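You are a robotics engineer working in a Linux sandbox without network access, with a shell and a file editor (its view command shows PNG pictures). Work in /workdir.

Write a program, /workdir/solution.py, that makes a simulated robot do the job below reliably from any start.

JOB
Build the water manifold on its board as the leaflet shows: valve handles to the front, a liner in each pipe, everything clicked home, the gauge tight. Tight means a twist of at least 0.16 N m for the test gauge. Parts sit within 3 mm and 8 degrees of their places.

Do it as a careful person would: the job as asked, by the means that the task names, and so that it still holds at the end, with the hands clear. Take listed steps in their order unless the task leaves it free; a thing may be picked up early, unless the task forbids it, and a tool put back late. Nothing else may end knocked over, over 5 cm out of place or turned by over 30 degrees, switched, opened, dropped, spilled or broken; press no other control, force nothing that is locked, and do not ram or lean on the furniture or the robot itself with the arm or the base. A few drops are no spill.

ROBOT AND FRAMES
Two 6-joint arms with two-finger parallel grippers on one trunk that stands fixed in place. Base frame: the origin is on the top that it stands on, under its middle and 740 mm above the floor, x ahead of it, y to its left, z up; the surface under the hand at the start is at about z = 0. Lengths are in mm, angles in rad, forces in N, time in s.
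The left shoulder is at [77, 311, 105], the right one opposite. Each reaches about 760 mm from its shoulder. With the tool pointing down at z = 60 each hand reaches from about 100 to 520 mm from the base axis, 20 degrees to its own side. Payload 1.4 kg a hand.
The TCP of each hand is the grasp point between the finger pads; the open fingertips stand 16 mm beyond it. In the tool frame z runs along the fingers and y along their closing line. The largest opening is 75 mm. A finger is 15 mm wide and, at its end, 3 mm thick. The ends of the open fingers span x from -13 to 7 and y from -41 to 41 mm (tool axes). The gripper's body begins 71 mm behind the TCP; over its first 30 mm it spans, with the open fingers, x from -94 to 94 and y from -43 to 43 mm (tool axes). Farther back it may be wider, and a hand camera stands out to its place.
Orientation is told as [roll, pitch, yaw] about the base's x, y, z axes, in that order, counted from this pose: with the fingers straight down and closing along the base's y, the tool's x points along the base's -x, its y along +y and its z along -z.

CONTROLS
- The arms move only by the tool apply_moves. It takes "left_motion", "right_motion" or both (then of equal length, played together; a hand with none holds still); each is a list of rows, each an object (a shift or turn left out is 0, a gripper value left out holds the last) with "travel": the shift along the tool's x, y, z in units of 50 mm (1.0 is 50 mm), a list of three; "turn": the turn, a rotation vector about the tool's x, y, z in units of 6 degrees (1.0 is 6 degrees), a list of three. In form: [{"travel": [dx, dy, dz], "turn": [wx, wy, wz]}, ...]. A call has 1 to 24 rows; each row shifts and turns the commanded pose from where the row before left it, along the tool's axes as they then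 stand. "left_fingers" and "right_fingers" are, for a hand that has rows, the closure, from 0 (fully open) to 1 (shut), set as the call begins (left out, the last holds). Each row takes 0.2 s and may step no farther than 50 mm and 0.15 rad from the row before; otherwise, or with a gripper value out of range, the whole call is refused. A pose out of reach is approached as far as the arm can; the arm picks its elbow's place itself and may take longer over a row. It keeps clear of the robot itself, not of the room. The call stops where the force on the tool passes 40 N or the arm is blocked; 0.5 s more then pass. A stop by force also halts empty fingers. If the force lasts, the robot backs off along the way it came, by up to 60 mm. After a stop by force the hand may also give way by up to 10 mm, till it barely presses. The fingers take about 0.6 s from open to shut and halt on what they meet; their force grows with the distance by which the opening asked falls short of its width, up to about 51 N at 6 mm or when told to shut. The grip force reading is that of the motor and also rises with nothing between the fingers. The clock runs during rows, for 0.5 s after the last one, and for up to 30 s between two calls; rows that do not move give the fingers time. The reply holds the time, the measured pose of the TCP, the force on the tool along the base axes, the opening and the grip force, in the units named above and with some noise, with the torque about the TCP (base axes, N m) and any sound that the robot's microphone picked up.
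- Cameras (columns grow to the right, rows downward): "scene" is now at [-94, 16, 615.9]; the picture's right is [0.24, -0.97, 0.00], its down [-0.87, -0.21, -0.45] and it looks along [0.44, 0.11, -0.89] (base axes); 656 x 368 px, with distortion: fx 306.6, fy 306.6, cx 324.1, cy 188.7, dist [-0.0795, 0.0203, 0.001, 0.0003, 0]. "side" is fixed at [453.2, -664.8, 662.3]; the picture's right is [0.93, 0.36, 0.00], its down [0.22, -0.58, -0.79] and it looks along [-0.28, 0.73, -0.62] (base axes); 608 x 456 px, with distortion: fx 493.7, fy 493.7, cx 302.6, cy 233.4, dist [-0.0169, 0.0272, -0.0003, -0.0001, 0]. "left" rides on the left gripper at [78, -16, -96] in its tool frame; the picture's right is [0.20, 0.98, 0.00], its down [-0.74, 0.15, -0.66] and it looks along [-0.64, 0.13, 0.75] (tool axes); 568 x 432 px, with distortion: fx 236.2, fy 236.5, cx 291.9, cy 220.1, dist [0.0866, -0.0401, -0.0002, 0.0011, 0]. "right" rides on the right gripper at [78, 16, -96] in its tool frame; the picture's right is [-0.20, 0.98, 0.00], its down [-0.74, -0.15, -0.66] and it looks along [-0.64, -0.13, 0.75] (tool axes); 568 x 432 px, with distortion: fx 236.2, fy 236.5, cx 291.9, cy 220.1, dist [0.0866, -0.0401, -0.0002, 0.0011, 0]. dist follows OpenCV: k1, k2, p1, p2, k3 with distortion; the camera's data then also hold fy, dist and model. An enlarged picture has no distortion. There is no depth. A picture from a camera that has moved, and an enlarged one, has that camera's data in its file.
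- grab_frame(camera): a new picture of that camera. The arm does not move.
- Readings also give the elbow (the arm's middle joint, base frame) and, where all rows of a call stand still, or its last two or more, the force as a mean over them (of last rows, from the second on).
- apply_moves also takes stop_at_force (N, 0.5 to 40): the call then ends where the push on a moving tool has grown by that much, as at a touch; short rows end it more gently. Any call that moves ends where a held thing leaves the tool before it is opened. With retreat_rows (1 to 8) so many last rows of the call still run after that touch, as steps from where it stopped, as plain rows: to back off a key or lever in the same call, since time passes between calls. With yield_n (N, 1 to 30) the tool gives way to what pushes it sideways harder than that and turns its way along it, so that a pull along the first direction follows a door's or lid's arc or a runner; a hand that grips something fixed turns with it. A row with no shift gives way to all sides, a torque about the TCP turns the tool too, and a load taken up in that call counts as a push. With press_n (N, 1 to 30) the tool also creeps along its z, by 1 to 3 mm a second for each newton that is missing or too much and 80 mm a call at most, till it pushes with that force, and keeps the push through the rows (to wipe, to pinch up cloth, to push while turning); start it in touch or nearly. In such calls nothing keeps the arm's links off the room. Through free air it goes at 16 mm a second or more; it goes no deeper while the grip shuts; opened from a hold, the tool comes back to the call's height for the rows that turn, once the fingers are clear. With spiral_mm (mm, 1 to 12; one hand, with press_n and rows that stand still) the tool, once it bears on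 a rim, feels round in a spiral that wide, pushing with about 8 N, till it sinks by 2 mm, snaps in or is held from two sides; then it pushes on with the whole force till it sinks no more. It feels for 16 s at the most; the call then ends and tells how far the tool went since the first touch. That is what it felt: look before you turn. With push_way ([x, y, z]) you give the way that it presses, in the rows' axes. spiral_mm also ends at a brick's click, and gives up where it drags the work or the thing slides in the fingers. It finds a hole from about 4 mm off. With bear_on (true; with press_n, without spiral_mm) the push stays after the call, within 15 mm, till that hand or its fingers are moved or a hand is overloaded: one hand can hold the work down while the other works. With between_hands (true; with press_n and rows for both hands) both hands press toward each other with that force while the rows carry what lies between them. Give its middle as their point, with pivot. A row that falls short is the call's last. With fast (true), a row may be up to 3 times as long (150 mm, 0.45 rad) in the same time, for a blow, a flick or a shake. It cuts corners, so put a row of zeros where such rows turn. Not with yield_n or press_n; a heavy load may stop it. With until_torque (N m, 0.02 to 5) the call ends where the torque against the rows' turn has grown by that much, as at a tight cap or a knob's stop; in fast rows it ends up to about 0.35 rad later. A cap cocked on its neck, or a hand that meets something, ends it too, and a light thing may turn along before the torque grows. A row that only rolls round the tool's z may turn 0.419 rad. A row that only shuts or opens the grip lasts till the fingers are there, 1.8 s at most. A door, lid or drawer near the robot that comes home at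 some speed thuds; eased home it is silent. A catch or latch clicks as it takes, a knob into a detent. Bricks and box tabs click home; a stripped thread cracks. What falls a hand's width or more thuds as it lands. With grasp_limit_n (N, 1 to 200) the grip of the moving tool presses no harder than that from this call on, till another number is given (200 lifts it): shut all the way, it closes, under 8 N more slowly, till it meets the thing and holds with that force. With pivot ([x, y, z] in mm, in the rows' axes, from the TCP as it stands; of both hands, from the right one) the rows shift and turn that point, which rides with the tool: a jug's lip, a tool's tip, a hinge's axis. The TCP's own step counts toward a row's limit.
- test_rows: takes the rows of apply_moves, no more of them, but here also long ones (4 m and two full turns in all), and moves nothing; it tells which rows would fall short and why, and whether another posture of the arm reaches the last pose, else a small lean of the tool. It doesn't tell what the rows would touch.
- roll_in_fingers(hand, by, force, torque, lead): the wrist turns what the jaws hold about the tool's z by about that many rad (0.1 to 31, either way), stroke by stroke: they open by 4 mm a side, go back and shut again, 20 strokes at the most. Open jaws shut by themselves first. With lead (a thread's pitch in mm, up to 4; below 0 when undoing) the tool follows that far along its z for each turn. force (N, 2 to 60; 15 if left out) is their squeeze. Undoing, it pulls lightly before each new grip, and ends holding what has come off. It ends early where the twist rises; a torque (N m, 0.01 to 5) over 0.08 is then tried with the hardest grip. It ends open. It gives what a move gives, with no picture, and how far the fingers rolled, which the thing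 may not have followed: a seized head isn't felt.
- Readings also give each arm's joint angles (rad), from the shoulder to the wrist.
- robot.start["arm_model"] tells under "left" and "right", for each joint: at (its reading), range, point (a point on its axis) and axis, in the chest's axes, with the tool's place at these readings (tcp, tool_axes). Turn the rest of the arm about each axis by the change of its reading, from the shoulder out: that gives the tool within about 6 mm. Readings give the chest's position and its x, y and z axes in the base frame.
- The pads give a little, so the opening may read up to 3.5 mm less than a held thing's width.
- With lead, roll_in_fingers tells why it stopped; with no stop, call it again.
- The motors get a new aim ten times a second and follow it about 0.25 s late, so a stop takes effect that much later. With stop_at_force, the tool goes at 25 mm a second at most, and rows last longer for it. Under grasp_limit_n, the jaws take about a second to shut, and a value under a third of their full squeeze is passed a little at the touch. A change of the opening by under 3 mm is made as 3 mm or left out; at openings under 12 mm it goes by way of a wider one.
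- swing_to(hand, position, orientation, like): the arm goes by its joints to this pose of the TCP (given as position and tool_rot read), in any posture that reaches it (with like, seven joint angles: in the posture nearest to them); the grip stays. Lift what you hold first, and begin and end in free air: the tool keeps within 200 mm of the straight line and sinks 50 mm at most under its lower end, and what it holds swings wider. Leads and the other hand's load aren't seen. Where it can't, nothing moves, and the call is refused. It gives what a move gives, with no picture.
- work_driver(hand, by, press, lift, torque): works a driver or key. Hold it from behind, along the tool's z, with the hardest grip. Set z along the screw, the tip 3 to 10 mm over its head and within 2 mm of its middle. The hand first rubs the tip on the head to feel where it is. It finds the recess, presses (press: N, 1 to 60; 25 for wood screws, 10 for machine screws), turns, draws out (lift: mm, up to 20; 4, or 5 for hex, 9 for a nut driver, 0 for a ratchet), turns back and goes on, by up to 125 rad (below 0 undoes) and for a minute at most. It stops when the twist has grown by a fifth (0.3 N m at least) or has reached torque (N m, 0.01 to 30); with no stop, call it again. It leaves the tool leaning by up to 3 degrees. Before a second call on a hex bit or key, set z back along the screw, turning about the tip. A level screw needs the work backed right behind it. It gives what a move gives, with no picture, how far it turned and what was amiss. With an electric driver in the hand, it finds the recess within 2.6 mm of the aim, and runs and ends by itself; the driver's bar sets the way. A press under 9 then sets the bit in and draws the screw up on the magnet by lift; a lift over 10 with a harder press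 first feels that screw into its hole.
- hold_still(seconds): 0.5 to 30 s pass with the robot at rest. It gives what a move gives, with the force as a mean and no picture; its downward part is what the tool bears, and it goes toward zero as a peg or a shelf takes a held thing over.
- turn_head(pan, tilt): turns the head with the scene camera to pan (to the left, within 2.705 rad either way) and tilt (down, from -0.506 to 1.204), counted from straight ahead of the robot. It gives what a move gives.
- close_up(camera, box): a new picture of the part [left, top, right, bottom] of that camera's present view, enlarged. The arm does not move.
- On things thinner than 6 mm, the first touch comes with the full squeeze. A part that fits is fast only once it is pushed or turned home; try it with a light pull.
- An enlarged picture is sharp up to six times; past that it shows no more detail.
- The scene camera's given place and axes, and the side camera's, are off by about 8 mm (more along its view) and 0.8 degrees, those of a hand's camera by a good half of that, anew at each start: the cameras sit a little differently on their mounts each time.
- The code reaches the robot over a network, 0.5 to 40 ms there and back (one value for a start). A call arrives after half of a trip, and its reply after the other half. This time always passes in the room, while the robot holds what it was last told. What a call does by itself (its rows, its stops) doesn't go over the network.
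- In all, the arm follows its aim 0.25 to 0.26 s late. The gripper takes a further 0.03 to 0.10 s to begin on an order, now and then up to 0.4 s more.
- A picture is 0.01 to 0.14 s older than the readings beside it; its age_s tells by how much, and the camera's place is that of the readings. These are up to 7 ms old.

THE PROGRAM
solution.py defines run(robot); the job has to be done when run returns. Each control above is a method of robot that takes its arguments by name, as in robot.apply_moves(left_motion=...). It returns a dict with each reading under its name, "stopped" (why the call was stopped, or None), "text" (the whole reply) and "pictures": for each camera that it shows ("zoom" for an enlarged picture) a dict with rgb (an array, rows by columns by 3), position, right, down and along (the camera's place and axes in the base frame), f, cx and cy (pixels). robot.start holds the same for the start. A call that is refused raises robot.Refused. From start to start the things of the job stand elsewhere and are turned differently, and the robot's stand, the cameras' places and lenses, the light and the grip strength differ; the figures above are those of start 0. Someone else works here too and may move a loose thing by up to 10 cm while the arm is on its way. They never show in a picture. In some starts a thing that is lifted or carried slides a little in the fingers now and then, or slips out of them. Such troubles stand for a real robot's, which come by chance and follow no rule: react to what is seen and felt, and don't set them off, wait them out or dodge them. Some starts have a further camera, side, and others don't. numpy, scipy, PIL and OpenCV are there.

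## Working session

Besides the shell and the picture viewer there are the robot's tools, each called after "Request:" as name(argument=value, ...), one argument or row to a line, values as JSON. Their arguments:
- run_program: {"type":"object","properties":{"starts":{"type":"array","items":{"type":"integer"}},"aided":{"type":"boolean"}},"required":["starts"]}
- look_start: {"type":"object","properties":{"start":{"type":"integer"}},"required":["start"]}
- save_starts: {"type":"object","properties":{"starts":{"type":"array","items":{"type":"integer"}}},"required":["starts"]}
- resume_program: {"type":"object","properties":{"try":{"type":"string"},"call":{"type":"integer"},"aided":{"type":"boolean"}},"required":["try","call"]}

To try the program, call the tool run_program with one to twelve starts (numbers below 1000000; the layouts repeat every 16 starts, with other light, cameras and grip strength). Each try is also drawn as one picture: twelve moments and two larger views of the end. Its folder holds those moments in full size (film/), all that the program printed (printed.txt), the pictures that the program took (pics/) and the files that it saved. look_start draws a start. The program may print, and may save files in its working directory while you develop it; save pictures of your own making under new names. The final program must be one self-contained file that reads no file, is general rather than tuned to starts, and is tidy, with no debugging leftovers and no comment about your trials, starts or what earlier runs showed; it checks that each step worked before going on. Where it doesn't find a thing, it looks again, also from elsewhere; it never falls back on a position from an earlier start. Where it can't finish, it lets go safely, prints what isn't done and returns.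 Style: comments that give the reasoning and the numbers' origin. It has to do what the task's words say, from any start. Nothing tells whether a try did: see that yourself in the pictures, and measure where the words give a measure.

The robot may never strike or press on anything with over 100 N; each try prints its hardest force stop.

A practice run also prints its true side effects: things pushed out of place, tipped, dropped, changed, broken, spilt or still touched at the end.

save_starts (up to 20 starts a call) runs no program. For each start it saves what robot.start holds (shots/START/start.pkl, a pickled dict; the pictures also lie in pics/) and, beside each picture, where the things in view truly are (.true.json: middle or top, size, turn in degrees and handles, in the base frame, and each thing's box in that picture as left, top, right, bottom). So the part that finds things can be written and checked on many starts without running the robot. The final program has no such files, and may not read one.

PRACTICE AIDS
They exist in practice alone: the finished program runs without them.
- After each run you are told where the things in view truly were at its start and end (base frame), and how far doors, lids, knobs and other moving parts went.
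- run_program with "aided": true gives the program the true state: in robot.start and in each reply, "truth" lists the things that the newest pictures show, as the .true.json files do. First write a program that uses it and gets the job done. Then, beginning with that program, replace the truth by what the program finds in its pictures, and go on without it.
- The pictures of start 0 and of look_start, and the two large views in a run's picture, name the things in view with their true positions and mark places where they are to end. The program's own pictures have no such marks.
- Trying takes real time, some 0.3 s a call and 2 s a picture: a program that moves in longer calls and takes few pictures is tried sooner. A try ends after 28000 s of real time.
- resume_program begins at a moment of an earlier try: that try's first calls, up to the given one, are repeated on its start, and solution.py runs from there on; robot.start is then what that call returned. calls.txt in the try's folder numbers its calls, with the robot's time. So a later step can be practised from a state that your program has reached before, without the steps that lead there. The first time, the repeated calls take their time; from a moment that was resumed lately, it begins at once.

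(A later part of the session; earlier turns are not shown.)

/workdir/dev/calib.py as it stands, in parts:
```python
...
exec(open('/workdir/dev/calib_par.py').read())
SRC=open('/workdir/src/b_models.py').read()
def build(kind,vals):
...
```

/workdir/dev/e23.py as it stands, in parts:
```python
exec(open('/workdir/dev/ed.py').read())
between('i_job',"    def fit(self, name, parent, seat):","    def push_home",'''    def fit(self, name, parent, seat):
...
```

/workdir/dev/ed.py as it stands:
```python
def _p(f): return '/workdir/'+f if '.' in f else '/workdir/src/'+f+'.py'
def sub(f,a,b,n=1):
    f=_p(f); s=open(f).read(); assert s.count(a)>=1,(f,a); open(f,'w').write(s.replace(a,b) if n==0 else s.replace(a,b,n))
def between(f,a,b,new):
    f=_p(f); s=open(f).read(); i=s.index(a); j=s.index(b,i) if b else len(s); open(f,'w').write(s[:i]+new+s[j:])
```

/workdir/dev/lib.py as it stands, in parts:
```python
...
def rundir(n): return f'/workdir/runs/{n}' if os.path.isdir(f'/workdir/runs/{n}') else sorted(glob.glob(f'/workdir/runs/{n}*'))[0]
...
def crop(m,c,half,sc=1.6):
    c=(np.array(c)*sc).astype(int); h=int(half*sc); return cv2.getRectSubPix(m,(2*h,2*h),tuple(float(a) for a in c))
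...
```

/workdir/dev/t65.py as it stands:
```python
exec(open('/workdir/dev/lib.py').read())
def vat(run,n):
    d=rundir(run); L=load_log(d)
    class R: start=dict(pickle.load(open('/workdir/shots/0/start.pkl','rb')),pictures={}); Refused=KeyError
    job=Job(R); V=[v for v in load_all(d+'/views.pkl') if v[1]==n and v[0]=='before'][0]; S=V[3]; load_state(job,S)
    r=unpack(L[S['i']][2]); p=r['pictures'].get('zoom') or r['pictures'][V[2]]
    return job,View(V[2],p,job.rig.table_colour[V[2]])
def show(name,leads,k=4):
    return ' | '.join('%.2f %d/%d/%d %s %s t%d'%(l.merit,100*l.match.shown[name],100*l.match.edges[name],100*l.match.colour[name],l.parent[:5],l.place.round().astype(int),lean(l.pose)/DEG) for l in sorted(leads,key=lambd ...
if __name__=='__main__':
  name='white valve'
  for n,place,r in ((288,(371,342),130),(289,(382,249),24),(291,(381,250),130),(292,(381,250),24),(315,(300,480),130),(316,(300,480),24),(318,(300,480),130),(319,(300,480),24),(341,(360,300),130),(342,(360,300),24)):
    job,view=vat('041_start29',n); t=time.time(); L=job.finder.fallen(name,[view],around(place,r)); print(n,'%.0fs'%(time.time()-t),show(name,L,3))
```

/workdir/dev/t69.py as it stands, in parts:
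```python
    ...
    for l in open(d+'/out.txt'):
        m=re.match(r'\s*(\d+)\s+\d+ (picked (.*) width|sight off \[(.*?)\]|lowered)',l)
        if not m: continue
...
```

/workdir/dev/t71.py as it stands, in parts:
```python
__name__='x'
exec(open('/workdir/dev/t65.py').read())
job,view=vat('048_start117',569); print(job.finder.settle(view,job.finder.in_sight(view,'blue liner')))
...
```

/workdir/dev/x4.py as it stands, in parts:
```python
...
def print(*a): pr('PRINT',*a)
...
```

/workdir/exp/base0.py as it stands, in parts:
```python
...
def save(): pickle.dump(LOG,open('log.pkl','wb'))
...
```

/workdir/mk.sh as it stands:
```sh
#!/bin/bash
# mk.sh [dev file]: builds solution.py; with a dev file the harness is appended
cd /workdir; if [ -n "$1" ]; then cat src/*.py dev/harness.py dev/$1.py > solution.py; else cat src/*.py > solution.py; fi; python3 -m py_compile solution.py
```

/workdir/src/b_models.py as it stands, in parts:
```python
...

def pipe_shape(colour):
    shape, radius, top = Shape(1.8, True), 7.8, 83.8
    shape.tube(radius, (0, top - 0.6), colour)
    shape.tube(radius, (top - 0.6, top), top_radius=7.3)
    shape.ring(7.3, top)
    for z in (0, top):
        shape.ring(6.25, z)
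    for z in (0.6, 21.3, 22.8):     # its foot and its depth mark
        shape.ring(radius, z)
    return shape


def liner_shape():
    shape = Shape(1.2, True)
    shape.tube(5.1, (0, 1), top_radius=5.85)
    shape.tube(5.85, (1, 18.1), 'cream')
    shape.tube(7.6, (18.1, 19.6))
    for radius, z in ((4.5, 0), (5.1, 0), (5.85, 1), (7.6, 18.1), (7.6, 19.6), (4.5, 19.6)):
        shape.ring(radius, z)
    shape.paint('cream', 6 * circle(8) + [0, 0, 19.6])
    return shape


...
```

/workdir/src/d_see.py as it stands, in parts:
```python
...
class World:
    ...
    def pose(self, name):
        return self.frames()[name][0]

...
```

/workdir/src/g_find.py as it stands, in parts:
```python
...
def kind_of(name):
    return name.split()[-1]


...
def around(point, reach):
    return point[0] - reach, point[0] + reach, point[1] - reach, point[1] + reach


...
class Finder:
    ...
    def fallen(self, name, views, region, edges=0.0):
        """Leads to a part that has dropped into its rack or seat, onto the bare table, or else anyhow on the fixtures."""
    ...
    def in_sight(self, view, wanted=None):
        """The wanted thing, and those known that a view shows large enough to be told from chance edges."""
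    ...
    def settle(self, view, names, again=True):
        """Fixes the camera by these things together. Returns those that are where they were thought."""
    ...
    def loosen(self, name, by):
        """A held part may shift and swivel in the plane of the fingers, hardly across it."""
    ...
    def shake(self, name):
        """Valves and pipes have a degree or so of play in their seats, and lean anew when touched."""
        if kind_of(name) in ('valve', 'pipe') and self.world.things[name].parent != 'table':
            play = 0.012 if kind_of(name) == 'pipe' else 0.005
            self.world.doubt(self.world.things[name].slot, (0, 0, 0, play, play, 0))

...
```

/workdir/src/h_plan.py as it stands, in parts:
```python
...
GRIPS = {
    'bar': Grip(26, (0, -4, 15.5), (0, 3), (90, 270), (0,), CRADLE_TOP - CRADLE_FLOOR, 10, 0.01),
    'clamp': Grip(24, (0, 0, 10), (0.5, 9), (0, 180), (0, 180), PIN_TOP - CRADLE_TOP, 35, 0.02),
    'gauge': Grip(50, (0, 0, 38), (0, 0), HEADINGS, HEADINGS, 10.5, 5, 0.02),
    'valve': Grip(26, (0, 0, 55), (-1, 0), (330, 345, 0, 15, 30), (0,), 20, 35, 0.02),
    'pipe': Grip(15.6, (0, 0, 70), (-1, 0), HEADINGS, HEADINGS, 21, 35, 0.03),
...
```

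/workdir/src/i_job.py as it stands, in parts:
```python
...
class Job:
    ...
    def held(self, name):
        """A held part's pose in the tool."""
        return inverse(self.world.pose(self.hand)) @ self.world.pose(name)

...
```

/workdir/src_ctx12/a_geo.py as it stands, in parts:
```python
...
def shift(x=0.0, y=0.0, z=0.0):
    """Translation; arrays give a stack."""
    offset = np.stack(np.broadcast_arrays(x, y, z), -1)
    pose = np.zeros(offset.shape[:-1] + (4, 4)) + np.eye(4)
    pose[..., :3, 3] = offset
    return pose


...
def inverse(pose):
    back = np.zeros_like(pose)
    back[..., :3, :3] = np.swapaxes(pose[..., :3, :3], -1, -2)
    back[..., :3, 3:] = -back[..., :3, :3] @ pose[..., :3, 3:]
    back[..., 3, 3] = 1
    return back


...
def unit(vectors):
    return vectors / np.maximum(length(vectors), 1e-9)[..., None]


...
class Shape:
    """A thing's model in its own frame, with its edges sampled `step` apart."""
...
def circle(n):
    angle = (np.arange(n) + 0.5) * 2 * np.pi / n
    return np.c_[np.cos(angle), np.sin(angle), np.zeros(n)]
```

Request:
resume_program(
  try="048_start117",
  call=551,
  aided=false,
)

```text
start 117: the program ran to its end; ended at 997 s after 222 calls; force stops 0; side effects: none; picture: runs/049_start117/film.png
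truly, at the start (base frame, mm): brass manifold bar middle [384.0, 190.0, 26.0], turned -98.0 degrees; pipe liner middle [285.0, -127.0, 18.0], turned -90.0 degrees; pipe liner middle [285.0, -169.0, 18.0], turned -90.0 degrees; pipe liner middle [285.0, -211.0, 18.0], turned -90.0 degrees; pipe liner middle [285.0, -253.0, 18.0], turned -90.0 degrees; saddle clamp middle [282.0, 461.0, 9.0], turned -63.0 degrees; saddle clamp middle [415.0, 403.0, 9.0], turned -103.0 degrees; test gauge middle [390.0, 565.0, 31.0], turned -90.0 degrees; red ball valve middle [306.0, 546.0, 33.0], turned -82.0 degrees; blue ball valve middle [225.0, 592.0, 33.0], turned -60.0 degrees; white ball valve middle [229.0, 362.0, 33.0], turned -90.0 degrees; orange ball valve middle [147.0, 418.0, 33.0], turned -56.0 degrees; red pipe length middle [360.0, -169.0, 48.0], turned -90.0 degrees; blue pipe length middle [360.0, -253.0, 48.0], turned -90.0 degrees; white pipe length middle [360.0, -127.0, 48.0], turned -90.0 degrees; orange pipe length middle [360.0, -211.0, 48.0], turned -90.0 degrees
truly, at the end (base frame, mm): brass manifold bar middle [255.0, 145.0, 56.0], turned -90.0 degrees; pipe liner middle [255.0, 197.0, 182.0], turned -62.0 degrees; pipe liner middle [255.0, 141.0, 182.0], turned -75.0 degrees; pipe liner middle [254.0, 86.0, 182.0], turned -74.0 degrees; pipe liner middle [255.0, 28.0, 182.0], turned -45.0 degrees; saddle clamp middle [255.0, -18.0, 65.0], turned -90.0 degrees; saddle clamp middle [255.0, 308.0, 65.0], turned -90.0 degrees; test gauge middle [255.0, 257.0, 81.0], turned -76.0 degrees; red ball valve middle [249.0, 197.0, 94.0], turned -90.0 degrees; blue ball valve middle [249.0, 141.0, 94.0], turned -90.0 degrees; white ball valve middle [249.0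, 85.0, 94.0], turned -90.0 degrees; orange ball valve middle [249.0, 29.0, 94.0], turned -91.0 degrees; red pipe length middle [255.0, 197.0, 148.0], turned -46.0 degrees; blue pipe length middle [255.0, 141.0, 148.0], turned -44.0 degrees; white pipe length middle [254.0, 86.0, 148.0], turned -60.0 degrees; orange pipe length middle [255.0, 29.0, 148.0], turned -45.0 degrees
```

```bash
cd /workdir; grep -E "inspected|looked|PRINT|NOT HOME|POSTP|END|!!|heard: (pop|thud)" runs/049_start117/out.txt | cut -c1-120; grep -B3 lowered runs/049_start117/out.txt | grep "sight off" | cut -c1-50; cat > dev/ends.py <<'E'
# ends.py RUN_startN ...: the last moment of each try, side by side
import sys,glob
from PIL import Image, ImageDraw
S=sys.argv[1:]; W,H=640,360
sheet=Image.new('RGB',(2*W,H*((len(S)+1)//2)))
for i,s in enumerate(S):
    im=Image.open(sorted(glob.glob(f'/workdir/runs/{s}/film/*'))[-1]).convert('RGB'); w,h=im.size
    im=im.crop((w*.2,h*.2,w*.85,h*.85)).resize((W,H),Image.LANCZOS)
    ImageDraw.Draw(im).text((5,5),s,fill='red'); sheet.paste(im,(i%2*W,i//2*H))
sheet.save('/workdir/tmp_a.png')
E
python3 dev/ends.py 048_start113 048_start114 048_start126 049_start117
```

```text
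773  997 PRINT The manifold is built.
773  997 END cpu 37
564  729 sight off [  0.3  -0.   11.1  -0.7 -11.5 
594  761 sight off [ 0.3 -1.8  8.5 -3.9 39.2 -6.5]
624  806 sight off [-1.   0.4  7.9  8.5 -6.4 -2.1]
655  858 sight off [-0.6  0.1 15.2 -0.9  4.6 -3.9]
689  897 sight off [-0.4  0.6 14.3 -5.  -4.5 -2.3]
724  936 sight off [ 1.  -2.8 12.8  1.1 -0.6 -1. ]
758  973 sight off [ 0.4 -0.3 13.4  4.6  6.8  1.8]
```

View /workdir/tmp_a.png

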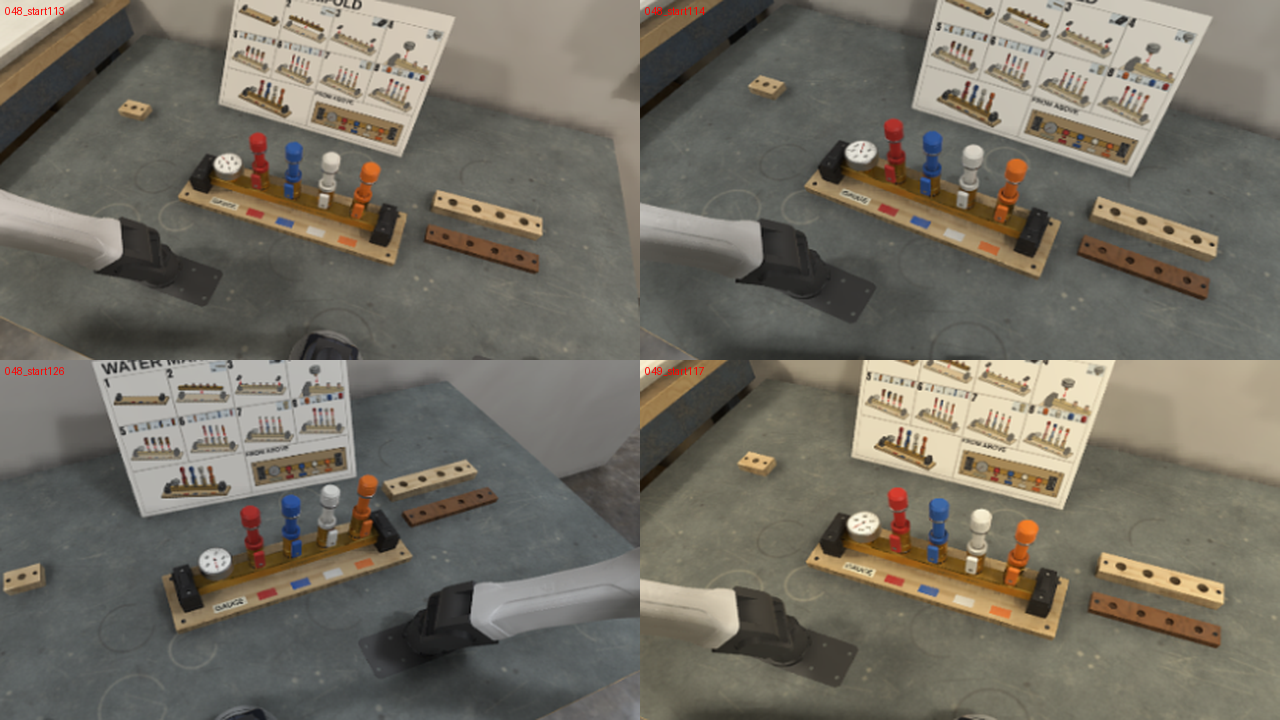

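```bash
cd /workdir && export OMP_NUM_THREADS=1 && ./mk.sh && cat > dev/t72.py <<'E'
__name__='x'
exec(open('/workdir/dev/t65.py').read())
import re,inspect as I
src=open('/workdir/src/b_models.py').read(); src=src[src.index('def pipe_shape'):src.index('def liner_shape')].replace('def pipe_shape(colour)','def ps(colour,R)').replace('True), 7.8,','True), R,').replace('7.3','R-0.5'); exec(src)
for kind in ('liner','cap'):
  mouth=GRIPS[kind].depth
  for run in ('048_start113','048_start114','048_start126','049_start117'):
    d=rundir(run); name=None; last=None; todo=[]
    for l in open(d+'/out.txt'):
        m=re.match(r'\s*(\d+)\s+\d+ (picked (.*) width|sight off \[(.*?)\]|lowered)',l)
        if not m: continue
        if m[3]: name=m[3]; last=None
        elif m[4]: last=int(m[1]),np.array(m[4].split(),float)
        elif name and kind_of(name)==kind and last and 5<last[1][2]<mouth-2: todo.append((name,last[0])); last=None
    for name,n in todo:
      out=[]
      for R in (7.8,7.9):
        job,view=vat(run,n); w=job.world; h=view.camera; under=name.split()[0]+' pipe'; w.things[under].shape=ps(name.split()[0],R)
        if run<'049': w.things[name].pose=w.things[name].pose@shift(z=0.7*(kind=="cap"))
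        job.finder.loosen(name,1.5); [job.finder.shake(under) for _ in range(3)]
        job.finder.settle(view,job.finder.in_sight(view)); job.finder.held(view,name)
        P=w.pose(under); T=w.pose(h); C=w.pose(name); o=(inverse(P)@C)[:3,3]*[1,1,0]
        ov=P[:3,:3]@o; los=C[:3,3]-w.pose(h+' camera')[:3,3]; los-=P[:3,2]*(los@P[:3,2]); los=unit(los); out.append(round(ov@los,1))
      print(name,run[9:],*out,end=' | ')
    print()
E
python3 dev/t72.py
```

```text
red liner 113 -0.2 -0.6 | blue liner 113 -1.1 0.1 | white liner 113 3.0 1.5 | orange liner 113 0.6 -0.2 | 
red liner 114 0.7 -0.6 | blue liner 114 0.4 -0.1 | white liner 114 0.5 0.6 | orange liner 114 0.1 -1.0 | 
red liner 126 -0.1 -1.6 | blue liner 126 0.6 -2.3 | white liner 126 1.7 0.4 | orange liner 126 1.0 0.2 | 
white liner 117 1.0 1.0 | orange liner 117 -1.0 -1.2 | 
red cap 113 -0.1 -1.4 | blue cap 113 -0.6 -2.3 | white cap 113 2.6 0.8 | orange cap 113 1.3 0.3 | 
red cap 114 1.0 -0.6 | blue cap 114 -0.5 -2.2 | white cap 114 2.9 1.2 | orange cap 114 0.8 -0.2 | 
red cap 126 -0.1 -0.7 | blue cap 126 -0.2 -1.2 | white cap 126 2.0 0.4 | orange cap 126 1.4 -0.2 | 
red cap 117 -0.4 -2.0 | blue cap 117 -0.9 -2.6 | white cap 117 3.6 2.1 | orange cap 117 0.5 -0.8 | 
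```

```bash
cd /workdir && export OMP_NUM_THREADS=1 && cat > /tmp/e1.py <<'E'
exec(open('/workdir/dev/ed.py').read())
sub('b_models',"""    shape, radius, top = Shape(1.8, True), 7.8, 83.8
""","""    # Its width gives its distance, and a bright one looks wider in the blur of a picture.
    shape, radius, top = Shape(1.8, True), {'white': 7.93, 'orange': 7.83}.get(colour, 7.8), 83.8
""")
E
python3 /tmp/e1.py && ./mk.sh && python3 dev/t69.py pipe | grep "white\|orange"; rm -rf src_ctx13; cp -r src src_ctx13; ./mk.sh x4
```

```text
start113 white pipe right pitch 24 along 0.8 across -0.1 grip point in tool [-0.7  0.2 -0.8]
start113 orange pipe right pitch 19 along 0.5 across 0.1 grip point in tool [-0.7  0.4  0.1]
start114 white pipe left pitch 24 along -0.1 across 0.3 grip point in tool [-0.7  0.  -0.8]
start114 orange pipe right pitch 24 along -0.3 across -0.5 grip point in tool [-0.6  0.3 -1.5]
start126 white pipe right pitch 14 along 0.3 across -0.1 grip point in tool [-0.8  0.3 -0.6]
start126 orange pipe right pitch 14 along -0.2 across 0.1 grip point in tool [ 0.   0.3 -0.7]
```

Request:
run_program(
  starts=[118,119,120,122,123,125],
  aided=false,
)

```text
start 118: the program ran to its end; ended at 1070 s after 804 calls; force stops 0; side effects: none; picture: runs/050_start118/film.png
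truly, at the start (base frame, mm): brass manifold bar middle [362.0, 85.0, 26.0], turned -101.0 degrees; pipe liner middle [285.0, -127.0, 18.0], turned -90.0 degrees; pipe liner middle [285.0, -169.0, 18.0], turned -90.0 degrees; pipe liner middle [285.0, -211.0, 18.0], turned -90.0 degrees; pipe liner middle [285.0, -253.0, 18.0], turned -90.0 degrees; saddle clamp middle [384.0, 486.0, 9.0], turned -100.0 degrees; saddle clamp middle [252.0, 378.0, 9.0], turned -114.0 degrees; test gauge middle [390.0, 565.0, 31.0], turned -90.0 degrees; red ball valve middle [181.0, 402.0, 33.0], turned -92.0 degrees; blue ball valve middle [257.0, 526.0, 33.0], turned -121.0 degrees; white ball valve middle [387.0, 354.0, 33.0], turned -69.0 degrees; orange ball valve middle [174.0, 501.0, 33.0], turned -93.0 degrees; red pipe length middle [360.0, -169.0, 48.0], turned -90.0 degrees; blue pipe length middle [360.0, -253.0, 48.0], turned -90.0 degrees; white pipe length middle [360.0, -127.0, 48.0], turned -90.0 degrees; orange pipe length middle [360.0, -211.0, 48.0], turned -90.0 degrees
truly, at the end (base frame, mm): brass manifold bar middle [255.0, 145.0, 56.0], turned -90.0 degrees; pipe liner middle [255.0, 197.0, 182.0], turned -68.0 degrees; pipe liner middle [255.0, 142.0, 182.0], turned -74.0 degrees; pipe liner middle [255.0, 85.0, 182.0], turned -86.0 degrees; pipe liner middle [255.0, 29.0, 182.0], turned -45.0 degrees; saddle clamp middle [255.0, 308.0, 65.0], turned -90.0 degrees; saddle clamp middle [255.0, -18.0, 65.0], turned -90.0 degrees; test gauge middle [255.0, 257.0, 81.0], turned 180.0 degrees; red ball valve middle [249.0, 197.0, 94.0], turned -90.0 degrees; blue ball valve middle [249.0, 141.0, 94.0], turned -90.0 degrees; white ball valve middle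 [249.0, 85.0, 94.0], turned -90.0 degrees; orange ball valve middle [249.0, 29.0, 94.0], turned -90.0 degrees; red pipe length middle [255.0, 197.0, 148.0], turned -40.0 degrees; blue pipe length middle [255.0, 141.0, 148.0], turned -44.0 degrees; white pipe length middle [255.0, 85.0, 148.0], turned -60.0 degrees; orange pipe length middle [255.0, 29.0, 148.0], turned -45.0 degrees

start 119: the program ran to its end; ended at 1129 s after 806 calls; force stops 0; side effects: none; picture: runs/050_start119/film.png
truly, at the start (base frame, mm): brass manifold bar middle [386.0, 138.0, 26.0], turned -81.0 degrees; pipe liner middle [285.0, -127.0, 18.0], turned -90.0 degrees; pipe liner middle [285.0, -169.0, 18.0], turned -90.0 degrees; pipe liner middle [285.0, -211.0, 18.0], turned -90.0 degrees; pipe liner middle [285.0, -253.0, 18.0], turned -90.0 degrees; saddle clamp middle [412.0, 468.0, 9.0], turned -78.0 degrees; saddle clamp middle [315.0, 444.0, 9.0], turned -66.0 degrees; test gauge middle [390.0, 565.0, 31.0], turned -90.0 degrees; red ball valve middle [307.0, 523.0, 33.0], turned -102.0 degrees; blue ball valve middle [181.0, 568.0, 33.0], turned -100.0 degrees; white ball valve middle [374.0, 363.0, 33.0], turned -99.0 degrees; orange ball valve middle [187.0, 430.0, 33.0], turned -103.0 degrees; red pipe length middle [360.0, -169.0, 48.0], turned -90.0 degrees; blue pipe length middle [360.0, -253.0, 48.0], turned -90.0 degrees; white pipe length middle [360.0, -127.0, 48.0], turned -90.0 degrees; orange pipe length middle [360.0, -211.0, 48.0], turned -90.0 degrees
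truly, at the end (base frame, mm): brass manifold bar middle [255.0, 145.0, 56.0], turned -90.0 degrees; pipe liner middle [255.0, 197.0, 182.0], turned -60.0 degrees; pipe liner middle [255.0, 141.0, 182.0], turned -75.0 degrees; pipe liner middle [255.0, 85.0, 182.0], turned -74.0 degrees; pipe liner middle [255.0, 29.0, 182.0], turned -44.0 degrees; saddle clamp middle [255.0, 308.0, 65.0], turned -90.0 degrees; saddle clamp middle [255.0, -18.0, 65.0], turned -90.0 degrees; test gauge middle [255.0, 257.0, 81.0], turned -165.0 degrees; red ball valve middle [249.0, 197.0, 94.0], turned -90.0 degrees; blue ball valve middle [249.0, 141.0, 94.0], turned -90.0 degrees; white ball valve middle [249.0, 85.0, 94.0], turned -90.0 degrees; orange ball valve middle [249.0, 28.0, 94.0], turned -90.0 degrees; red pipe length middle [255.0, 197.0, 148.0], turned -44.0 degrees; blue pipe length middle [255.0, 141.0, 148.0], turned -45.0 degrees; white pipe length middle [255.0, 85.0, 148.0], turned -60.0 degrees; orange pipe length middle [255.0, 28.0, 148.0], turned -44.0 degrees

start 120: the program ran to its end; ended at 986 s after 713 calls; force stops 0; side effects: none; picture: runs/050_start120/film.png
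truly, at the start (base frame, mm): brass manifold bar middle [357.0, 99.0, 26.0], turned -102.0 degrees; pipe liner middle [285.0, -127.0, 18.0], turned -90.0 degrees; pipe liner middle [285.0, -169.0, 18.0], turned -90.0 degrees; pipe liner middle [285.0, -211.0, 18.0], turned -90.0 degrees; pipe liner middle [285.0, -253.0, 18.0], turned -90.0 degrees; saddle clamp middle [463.0, 486.0, 9.0], turned -97.0 degrees; saddle clamp middle [364.0, 399.0, 9.0], turned -102.0 degrees; test gauge middle [390.0, 565.0, 31.0], turned -90.0 degrees; red ball valve middle [269.0, 488.0, 33.0], turned -95.0 degrees; blue ball valve middle [127.0, 488.0, 33.0], turned -69.0 degrees; white ball valve middle [269.0, 378.0, 33.0], turned -75.0 degrees; orange ball valve middle [142.0, 383.0, 33.0], turned -93.0 degrees; red pipe length middle [360.0, -169.0, 48.0], turned -90.0 degrees; blue pipe length middle [360.0, -253.0, 48.0], turned -90.0 degrees; white pipe length middle [360.0, -127.0, 48.0], turned -90.0 degrees; orange pipe length middle [360.0, -211.0, 48.0], turned -90.0 degrees
truly, at the end (base frame, mm): brass manifold bar middle [255.0, 145.0, 56.0], turned -90.0 degrees; pipe liner middle [255.0, 197.0, 182.0], turned -60.0 degrees; pipe liner middle [255.0, 141.0, 182.0], turned -92.0 degrees; pipe liner middle [255.0, 85.0, 182.0], turned -78.0 degrees; pipe liner middle [255.0, 29.0, 182.0], turned -46.0 degrees; saddle clamp middle [255.0, -18.0, 65.0], turned -90.0 degrees; saddle clamp middle [255.0, 308.0, 65.0], turned -90.0 degrees; test gauge middle [255.0, 257.0, 81.0], turned -180.0 degrees; red ball valve middle [249.0, 197.0, 94.0], turned -90.0 degrees; blue ball valve middle [249.0, 141.0, 94.0], turned -90.0 degrees; white ball valve middle [249.0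, 85.0, 94.0], turned -90.0 degrees; orange ball valve middle [249.0, 29.0, 94.0], turned -91.0 degrees; red pipe length middle [255.0, 197.0, 148.0], turned -59.0 degrees; blue pipe length middle [255.0, 141.0, 148.0], turned -31.0 degrees; white pipe length middle [255.0, 85.0, 148.0], turned -60.0 degrees; orange pipe length middle [255.0, 29.0, 148.0], turned -46.0 degrees

start 122: the program ran to its end; ended at 1699 s after 935 calls; force stops 0; side effects: none; picture: runs/050_start122/film.png
truly, at the start (base frame, mm): brass manifold bar middle [374.0, 152.0, 26.0], turned -103.0 degrees; pipe liner middle [285.0, -127.0, 18.0], turned -90.0 degrees; pipe liner middle [285.0, -169.0, 18.0], turned -90.0 degrees; pipe liner middle [285.0, -211.0, 18.0], turned -90.0 degrees; pipe liner middle [285.0, -253.0, 18.0], turned -90.0 degrees; saddle clamp middle [408.0, 464.0, 9.0], turned -111.0 degrees; saddle clamp middle [451.0, 386.0, 9.0], turned -68.0 degrees; test gauge middle [390.0, 565.0, 31.0], turned -90.0 degrees; red ball valve middle [172.0, 382.0, 33.0], turned -125.0 degrees; blue ball valve middle [138.0, 561.0, 33.0], turned -73.0 degrees; white ball valve middle [266.0, 406.0, 33.0], turned -70.0 degrees; orange ball valve middle [270.0, 507.0, 33.0], turned -124.0 degrees; red pipe length middle [360.0, -169.0, 48.0], turned -90.0 degrees; blue pipe length middle [360.0, -253.0, 48.0], turned -90.0 degrees; white pipe length middle [360.0, -127.0, 48.0], turned -90.0 degrees; orange pipe length middle [360.0, -211.0, 48.0], turned -90.0 degrees
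truly, at the end (base frame, mm): brass manifold bar middle [255.0, 145.0, 56.0], turned -90.0 degrees; pipe liner middle [255.0, 197.0, 182.0], turned -59.0 degrees; pipe liner middle [255.0, 142.0, 182.0], turned -76.0 degrees; pipe liner middle [255.0, 85.0, 182.0], turned -71.0 degrees; pipe liner middle [255.0, 29.0, 182.0], turned -46.0 degrees; saddle clamp middle [255.0, 308.0, 65.0], turned -90.0 degrees; saddle clamp middle [255.0, -18.0, 65.0], turned -90.0 degrees; test gauge middle [255.0, 257.0, 81.0], turned -180.0 degrees; red ball valve middle [249.0, 197.0, 94.0], turned -90.0 degrees; blue ball valve middle [249.0, 141.0, 94.0], turned -90.0 degrees; white ball valve middle [249.0, 85.0, 94.0], turned -89.0 degrees; orange ball valve middle [249.0, 29.0, 94.0], turned -90.0 degrees; red pipe length middle [255.0, 197.0, 148.0], turned -45.0 degrees; blue pipe length middle [255.0, 141.0, 148.0], turned -45.0 degrees; white pipe length middle [255.0, 85.0, 148.0], turned -60.0 degrees; orange pipe length middle [255.0, 29.0, 148.0], turned -45.0 degrees

start 123: the program ran to its end; ended at 986 s after 760 calls; force stops 0; side effects: none; picture: runs/050_start123/film.png
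truly, at the start (base frame, mm): brass manifold bar middle [360.0, 89.0, 26.0], turned -93.0 degrees; pipe liner middle [285.0, -127.0, 18.0], turned -90.0 degrees; pipe liner middle [285.0, -169.0, 18.0], turned -90.0 degrees; pipe liner middle [285.0, -211.0, 18.0], turned -90.0 degrees; pipe liner middle [285.0, -253.0, 18.0], turned -90.0 degrees; saddle clamp middle [402.0, 483.0, 9.0], turned -73.0 degrees; saddle clamp middle [449.0, 382.0, 9.0], turned -60.0 degrees; test gauge middle [390.0, 565.0, 31.0], turned -90.0 degrees; red ball valve middle [211.0, 382.0, 33.0], turned -113.0 degrees; blue ball valve middle [193.0, 556.0, 33.0], turned -104.0 degrees; white ball valve middle [366.0, 347.0, 33.0], turned -80.0 degrees; orange ball valve middle [256.0, 451.0, 33.0], turned -78.0 degrees; red pipe length middle [360.0, -169.0, 48.0], turned -90.0 degrees; blue pipe length middle [360.0, -253.0, 48.0], turned -90.0 degrees; white pipe length middle [360.0, -127.0, 48.0], turned -90.0 degrees; orange pipe length middle [360.0, -211.0, 48.0], turned -90.0 degrees
truly, at the end (base frame, mm): brass manifold bar middle [255.0, 145.0, 56.0], turned -90.0 degrees; pipe liner middle [255.0, 197.0, 182.0], turned -74.0 degrees; pipe liner middle [255.0, 141.0, 182.0], turned -74.0 degrees; pipe liner middle [255.0, 85.0, 182.0], turned -84.0 degrees; pipe liner middle [255.0, 29.0, 182.0], turned -46.0 degrees; saddle clamp middle [255.0, 308.0, 65.0], turned -90.0 degrees; saddle clamp middle [255.0, -18.0, 65.0], turned -90.0 degrees; test gauge middle [255.0, 257.0, 81.0], turned 179.0 degrees; red ball valve middle [249.0, 197.0, 94.0], turned -91.0 degrees; blue ball valve middle [249.0, 141.0, 94.0], turned -89.0 degrees; white ball valve middle [249.0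, 85.0, 94.0], turned -90.0 degrees; orange ball valve middle [249.0, 29.0, 94.0], turned -91.0 degrees; red pipe length middle [255.0, 197.0, 148.0], turned -44.0 degrees; blue pipe length middle [255.0, 141.0, 148.0], turned -44.0 degrees; white pipe length middle [255.0, 85.0, 148.0], turned -64.0 degrees; orange pipe length middle [255.0, 29.0, 148.0], turned -46.0 degrees

start 125: the program ran to its end; ended at 1048 s after 786 calls; force stops 0; side effects: none; picture: runs/050_start125/film.png
truly, at the start (base frame, mm): brass manifold bar middle [398.0, 96.0, 26.0], turned -94.0 degrees; pipe liner middle [285.0, -127.0, 18.0], turned -90.0 degrees; pipe liner middle [285.0, -169.0, 18.0], turned -90.0 degrees; pipe liner middle [285.0, -211.0, 18.0], turned -90.0 degrees; pipe liner middle [285.0, -253.0, 18.0], turned -90.0 degrees; saddle clamp middle [242.0, 529.0, 9.0], turned -79.0 degrees; saddle clamp middle [365.0, 454.0, 9.0], turned -69.0 degrees; test gauge middle [390.0, 565.0, 31.0], turned -90.0 degrees; red ball valve middle [310.0, 529.0, 33.0], turned -78.0 degrees; blue ball valve middle [195.0, 419.0, 33.0], turned -122.0 degrees; white ball valve middle [371.0, 347.0, 33.0], turned -77.0 degrees; orange ball valve middle [289.0, 401.0, 33.0], turned -117.0 degrees; red pipe length middle [360.0, -169.0, 48.0], turned -90.0 degrees; blue pipe length middle [360.0, -253.0, 48.0], turned -90.0 degrees; white pipe length middle [360.0, -127.0, 48.0], turned -90.0 degrees; orange pipe length middle [360.0, -211.0, 48.0], turned -90.0 degrees
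truly, at the end (base frame, mm): brass manifold bar middle [255.0, 145.0, 56.0], turned -90.0 degrees; pipe liner middle [255.0, 197.0, 182.0], turned -60.0 degrees; pipe liner middle [255.0, 141.0, 182.0], turned -74.0 degrees; pipe liner middle [255.0, 85.0, 182.0], turned -73.0 degrees; pipe liner middle [255.0, 29.0, 182.0], turned -45.0 degrees; saddle clamp middle [255.0, 308.0, 65.0], turned -90.0 degrees; saddle clamp middle [255.0, -18.0, 65.0], turned -90.0 degrees; test gauge middle [255.0, 257.0, 81.0], turned -180.0 degrees; red ball valve middle [249.0, 197.0, 94.0], turned -90.0 degrees; blue ball valve middle [249.0, 141.0, 94.0], turned -89.0 degrees; white ball valve middle [249.0, 85.0, 94.0], turned -89.0 degrees; orange ball valve middle [249.0, 29.0, 94.0], turned -89.0 degrees; red pipe length middle [255.0, 197.0, 148.0], turned -60.0 degrees; blue pipe length middle [255.0, 141.0, 148.0], turned -44.0 degrees; white pipe length middle [255.0, 85.0, 148.0], turned -59.0 degrees; orange pipe length middle [255.0, 29.0, 148.0], turned -45.0 degrees
```

```bash
cd /workdir; cat > u.sh <<'E'
#!/bin/bash
for d in runs/$1*; do echo "== $d"; grep -E "inspected|looked|PRINT|NOT HOME|POSTP|END|!!|heard: (pop|thud)" $d/out.txt | sed 's/  */ /g' | cut -c1-120 | head -${2:-24}; done
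E
chmod +x u.sh; ./u.sh 050; python3 dev/ends.py 050_start{118,119,120,122,123,125}
```

```text
== runs/050_start118
390 536 NOT HOME red pipe off [-0.1 0. 9.1 -0.2 5.9 0. ] 
393 538 inspected red pipe ('red valve', array([253., 194., 151.]), 'tilt 0') cpu 81
804 1070 PRINT The manifold is built.
804 1070 END cpu 136
== runs/050_start119
359 522 NOT HOME red pipe off [ 0.2 -0.1 1.4 -5.9 1.4 -0. ] 
614 856 PRINT Trying again: the left arm was stopped.
621 864 PRINT Trying again: the left arm was stopped.
806 1128 PRINT The manifold is built.
806 1128 END cpu 125
== runs/050_start120
713 986 PRINT The manifold is built.
713 986 END cpu 121
== runs/050_start122
284 440 >> apply_moves heard: thud | stopped in row 16 (left hand): the held thing left the tool; the commanded pose is 
284 440 PRINT Trying again: the white valve slipped out of the fingers.
289 445 inspected white valve False cpu 62
298 459 looked again white valve ('table', array([365., 26., 11.]), 'tilt 90', 'cpu 71', '')
302 478 inspected white valve ('table', array([369., 31., 19.]), 'tilt 90') cpu 80
305 495 inspected white valve False cpu 87
328 532 inspected white valve False cpu 97
353 688 looked again white valve ('bar', array([254., 82., 94.]), 'tilt 0', 'cpu 306', '')
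356 698 inspected white valve False cpu 312
358 713 PRINT Trying again: the white valve is not to be found.
365 713 looked again white valve ('table', array([148., -8., 11.]), 'tilt 90', 'cpu 321', '')
370 734 inspected white valve ('table', array([142., -7., 20.]), 'tilt 92') cpu 332
377 769 inspected white valve False cpu 339
397 960 looked again white valve ('bar', array([255., 82., 94.]), 'tilt 0', 'cpu 545', '')
400 970 inspected white valve False cpu 551
402 987 PRINT Trying again: the white valve is not to be found.
409 987 looked again white valve ('table', array([147., -8., 13.]), 'tilt 90', 'cpu 560', '')
414 1008 inspected white valve ('table', array([142., -7., 20.]), 'tilt 91') cpu 574
417 1024 inspected white valve ('table', array([148., -8., 13.]), 'tilt 91') cpu 583
424 1056 inspected white valve False cpu 590
540 1208 NOT HOME red pipe off [-0.3 0.1 2.2 -3.4 4.6 -0. ] 
813 1542 NOT HOME red cap off [-0. -0. 2.1 0.7 -1.1 0. ] 
935 1699 PRINT The manifold is built.
935 1699 END cpu 657
== runs/050_start123
640 849 NOT HOME red cap off [ 0. 0.1 2.3 2.4 -0.4 -0. ] 
760 986 PRINT The manifold is built.
760 986 END cpu 118
== runs/050_start125
227 354 NOT HOME red valve off [ 0.4 0.4 -0.9 6.4 7.5 77. ] 
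440 595 PRINT Trying again: the right arm does not reach there.
739 969 PRINT Trying again: the left arm has no free way.
745 979 PRINT Trying again: the left arm was stopped.
786 1048 PRINT The manifold is built.
786 1048 END cpu 130
```

View /workdir/tmp_a.png

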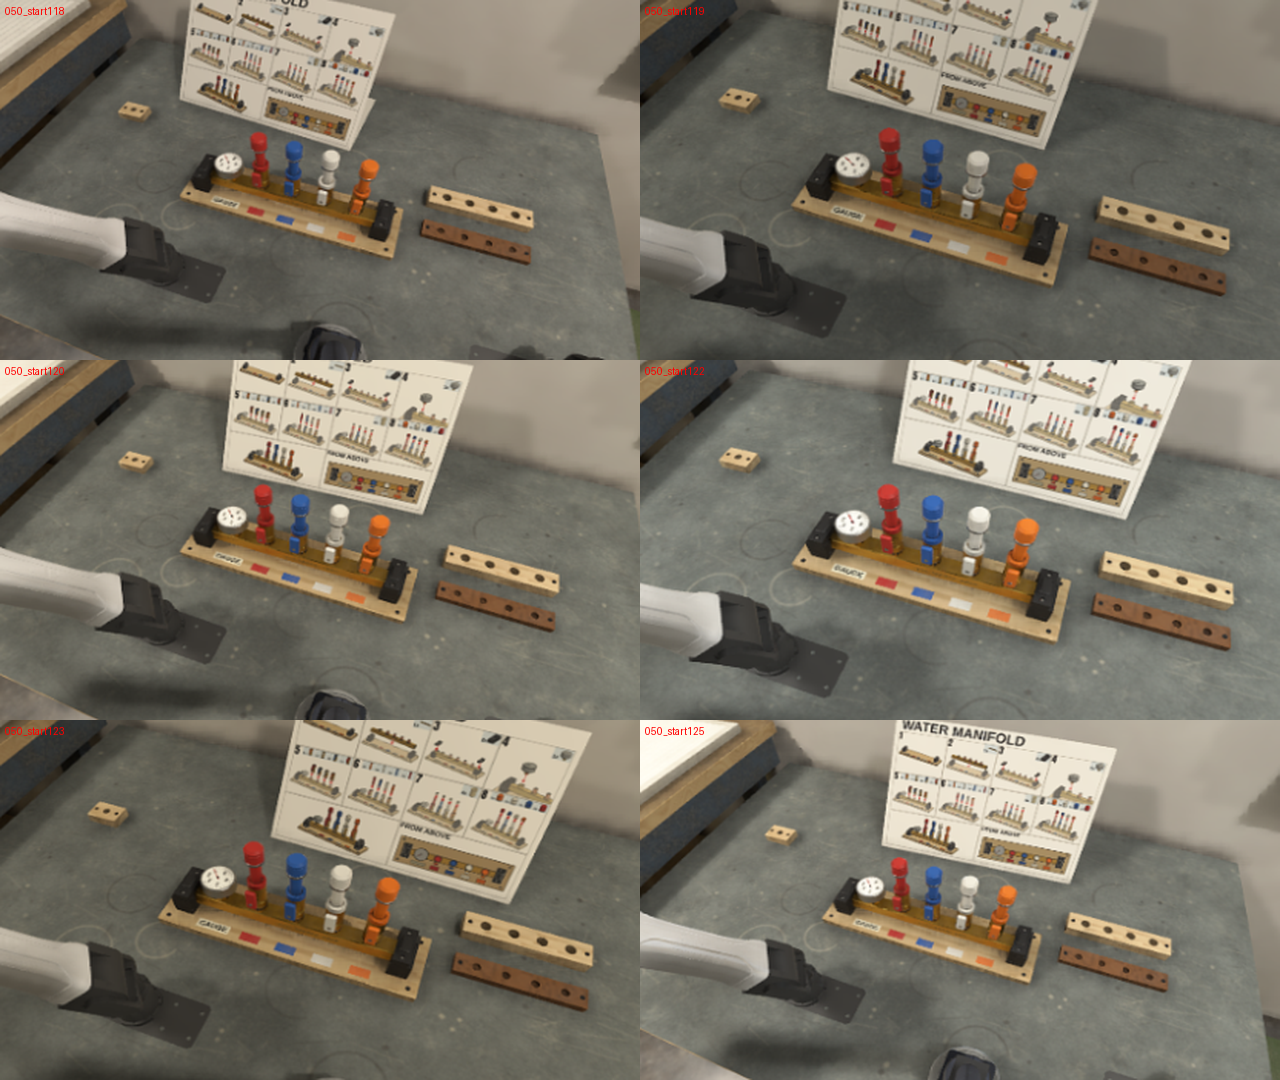

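```bash
cd /workdir && export OMP_NUM_THREADS=1 && ./mk.sh && awk '$1>=298 && $1<=445' runs/050_start122/out.txt | grep -E "plan|picked|lowered" | sed 's/  */ /g' | cut -c1-90; cat > dev/t73.py <<'E'
__name__='x'
exec(open('/workdir/dev/t65.py').read())
run='050_start122'; name='white valve'; ims=[]
for n,place,r in ((304,(369,31),130),(305,(369,31),24),(327,(148,-8),130),(328,(148,-8),24),(376,(148,-8),130),(377,(148,-8),24),(423,(148,-8),130),(424,(148,-8),24)):
    try: job,view=vat(run,n)
    except Exception as e: print(n,'none'); continue
    t=time.time(); L=job.finder.fallen(name,[view],around(place,r)); print(n,view.size,'%.0fs'%(time.time()-t),show(name,L,3))
    im=np.uint8(np.clip(view.rgb/np.percentile(view.rgb,98),0,1)**.8*255)[...,::-1].copy()
    if L:
        m=max(L,key=lambda l:l.merit).match
        for p,h in zip(m.samples.pixels,m.hit): cv2.circle(im,tuple(np.int32(p+.5)),1,(0,255,0) if h else (255,0,255),-1)
    im=cv2.resize(im,(426,324)); cv2.putText(im,str(n),(4,18),0,.6,(0,255,255),2); ims.append(im)
ims+=[0*ims[0]]*(-len(ims)%3)
cv2.imwrite('/workdir/tmp_a.png',np.vstack([np.hstack(ims[i:i+3]) for i in range(0,len(ims),3)]))
E
python3 dev/t73.py
```

```text
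298 459 plan white valve right 0.97 pitch 90 table 
302 478 plan white valve right 13.78 pitch 60 table 
305 495 plan white valve right 13.23 pitch 65 table 
312 510 picked white valve width 24.8 hold [-1.4 -0. 1.1 -0.3 -0.4 0. ]
312 510 == checkpoint white valve picked
321 525 lowered off [-0.2 0.2 1.3 1.3 3.1 -0.7]
325 530 plan white valve right 0.05 pitch 95 table 
353 688 plan white valve left 1.46 pitch 0 bar 
365 713 plan white valve left 1.35 pitch 90 table 
370 734 plan white valve right 10.44 pitch 45 table 
397 960 plan white valve left 2.12 pitch 0 bar 
409 987 plan white valve left 1.85 pitch 90 table 
414 1008 plan white valve left 13.83 pitch 65 table 
417 1024 plan white valve right 14.58 pitch 45 table 
424 1056 plan white valve right 12.81 pitch 45 table 
431 1070 picked white valve width 38.2 hold [ 0.4 0.9 3.7 2.1 0.6 -1.2]
431 1070 == checkpoint white valve picked
440 1085 lowered off [ 4.4 5.1 1.5 20.1 -29.2 -3.9]
444 1089 plan white valve right 1.08 pitch 15 bar 
304 none
305 [568 432] 3s 1.58 100/84/34 table [368  22  12] t90 | 1.20 100/46/63 table [361  28  17] t70 | 1.09 99/45/48 table [367  28  12] t110
327 [568 432] 2s 1.61 100/85/33 table [147  -7  12] t90 | 1.58 100/84/32 table [148  -4  12] t90 | 1.38 100/49/67 table [139 -17  33] t180
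328 [568 434] 3s 1.48 100/75/33 table [146  -8  12] t90
376 none
377 [568 432] 2s 1.30 59/77/38 table [146  -8  12] t90
423 none
424 [568 432] 3s 
```

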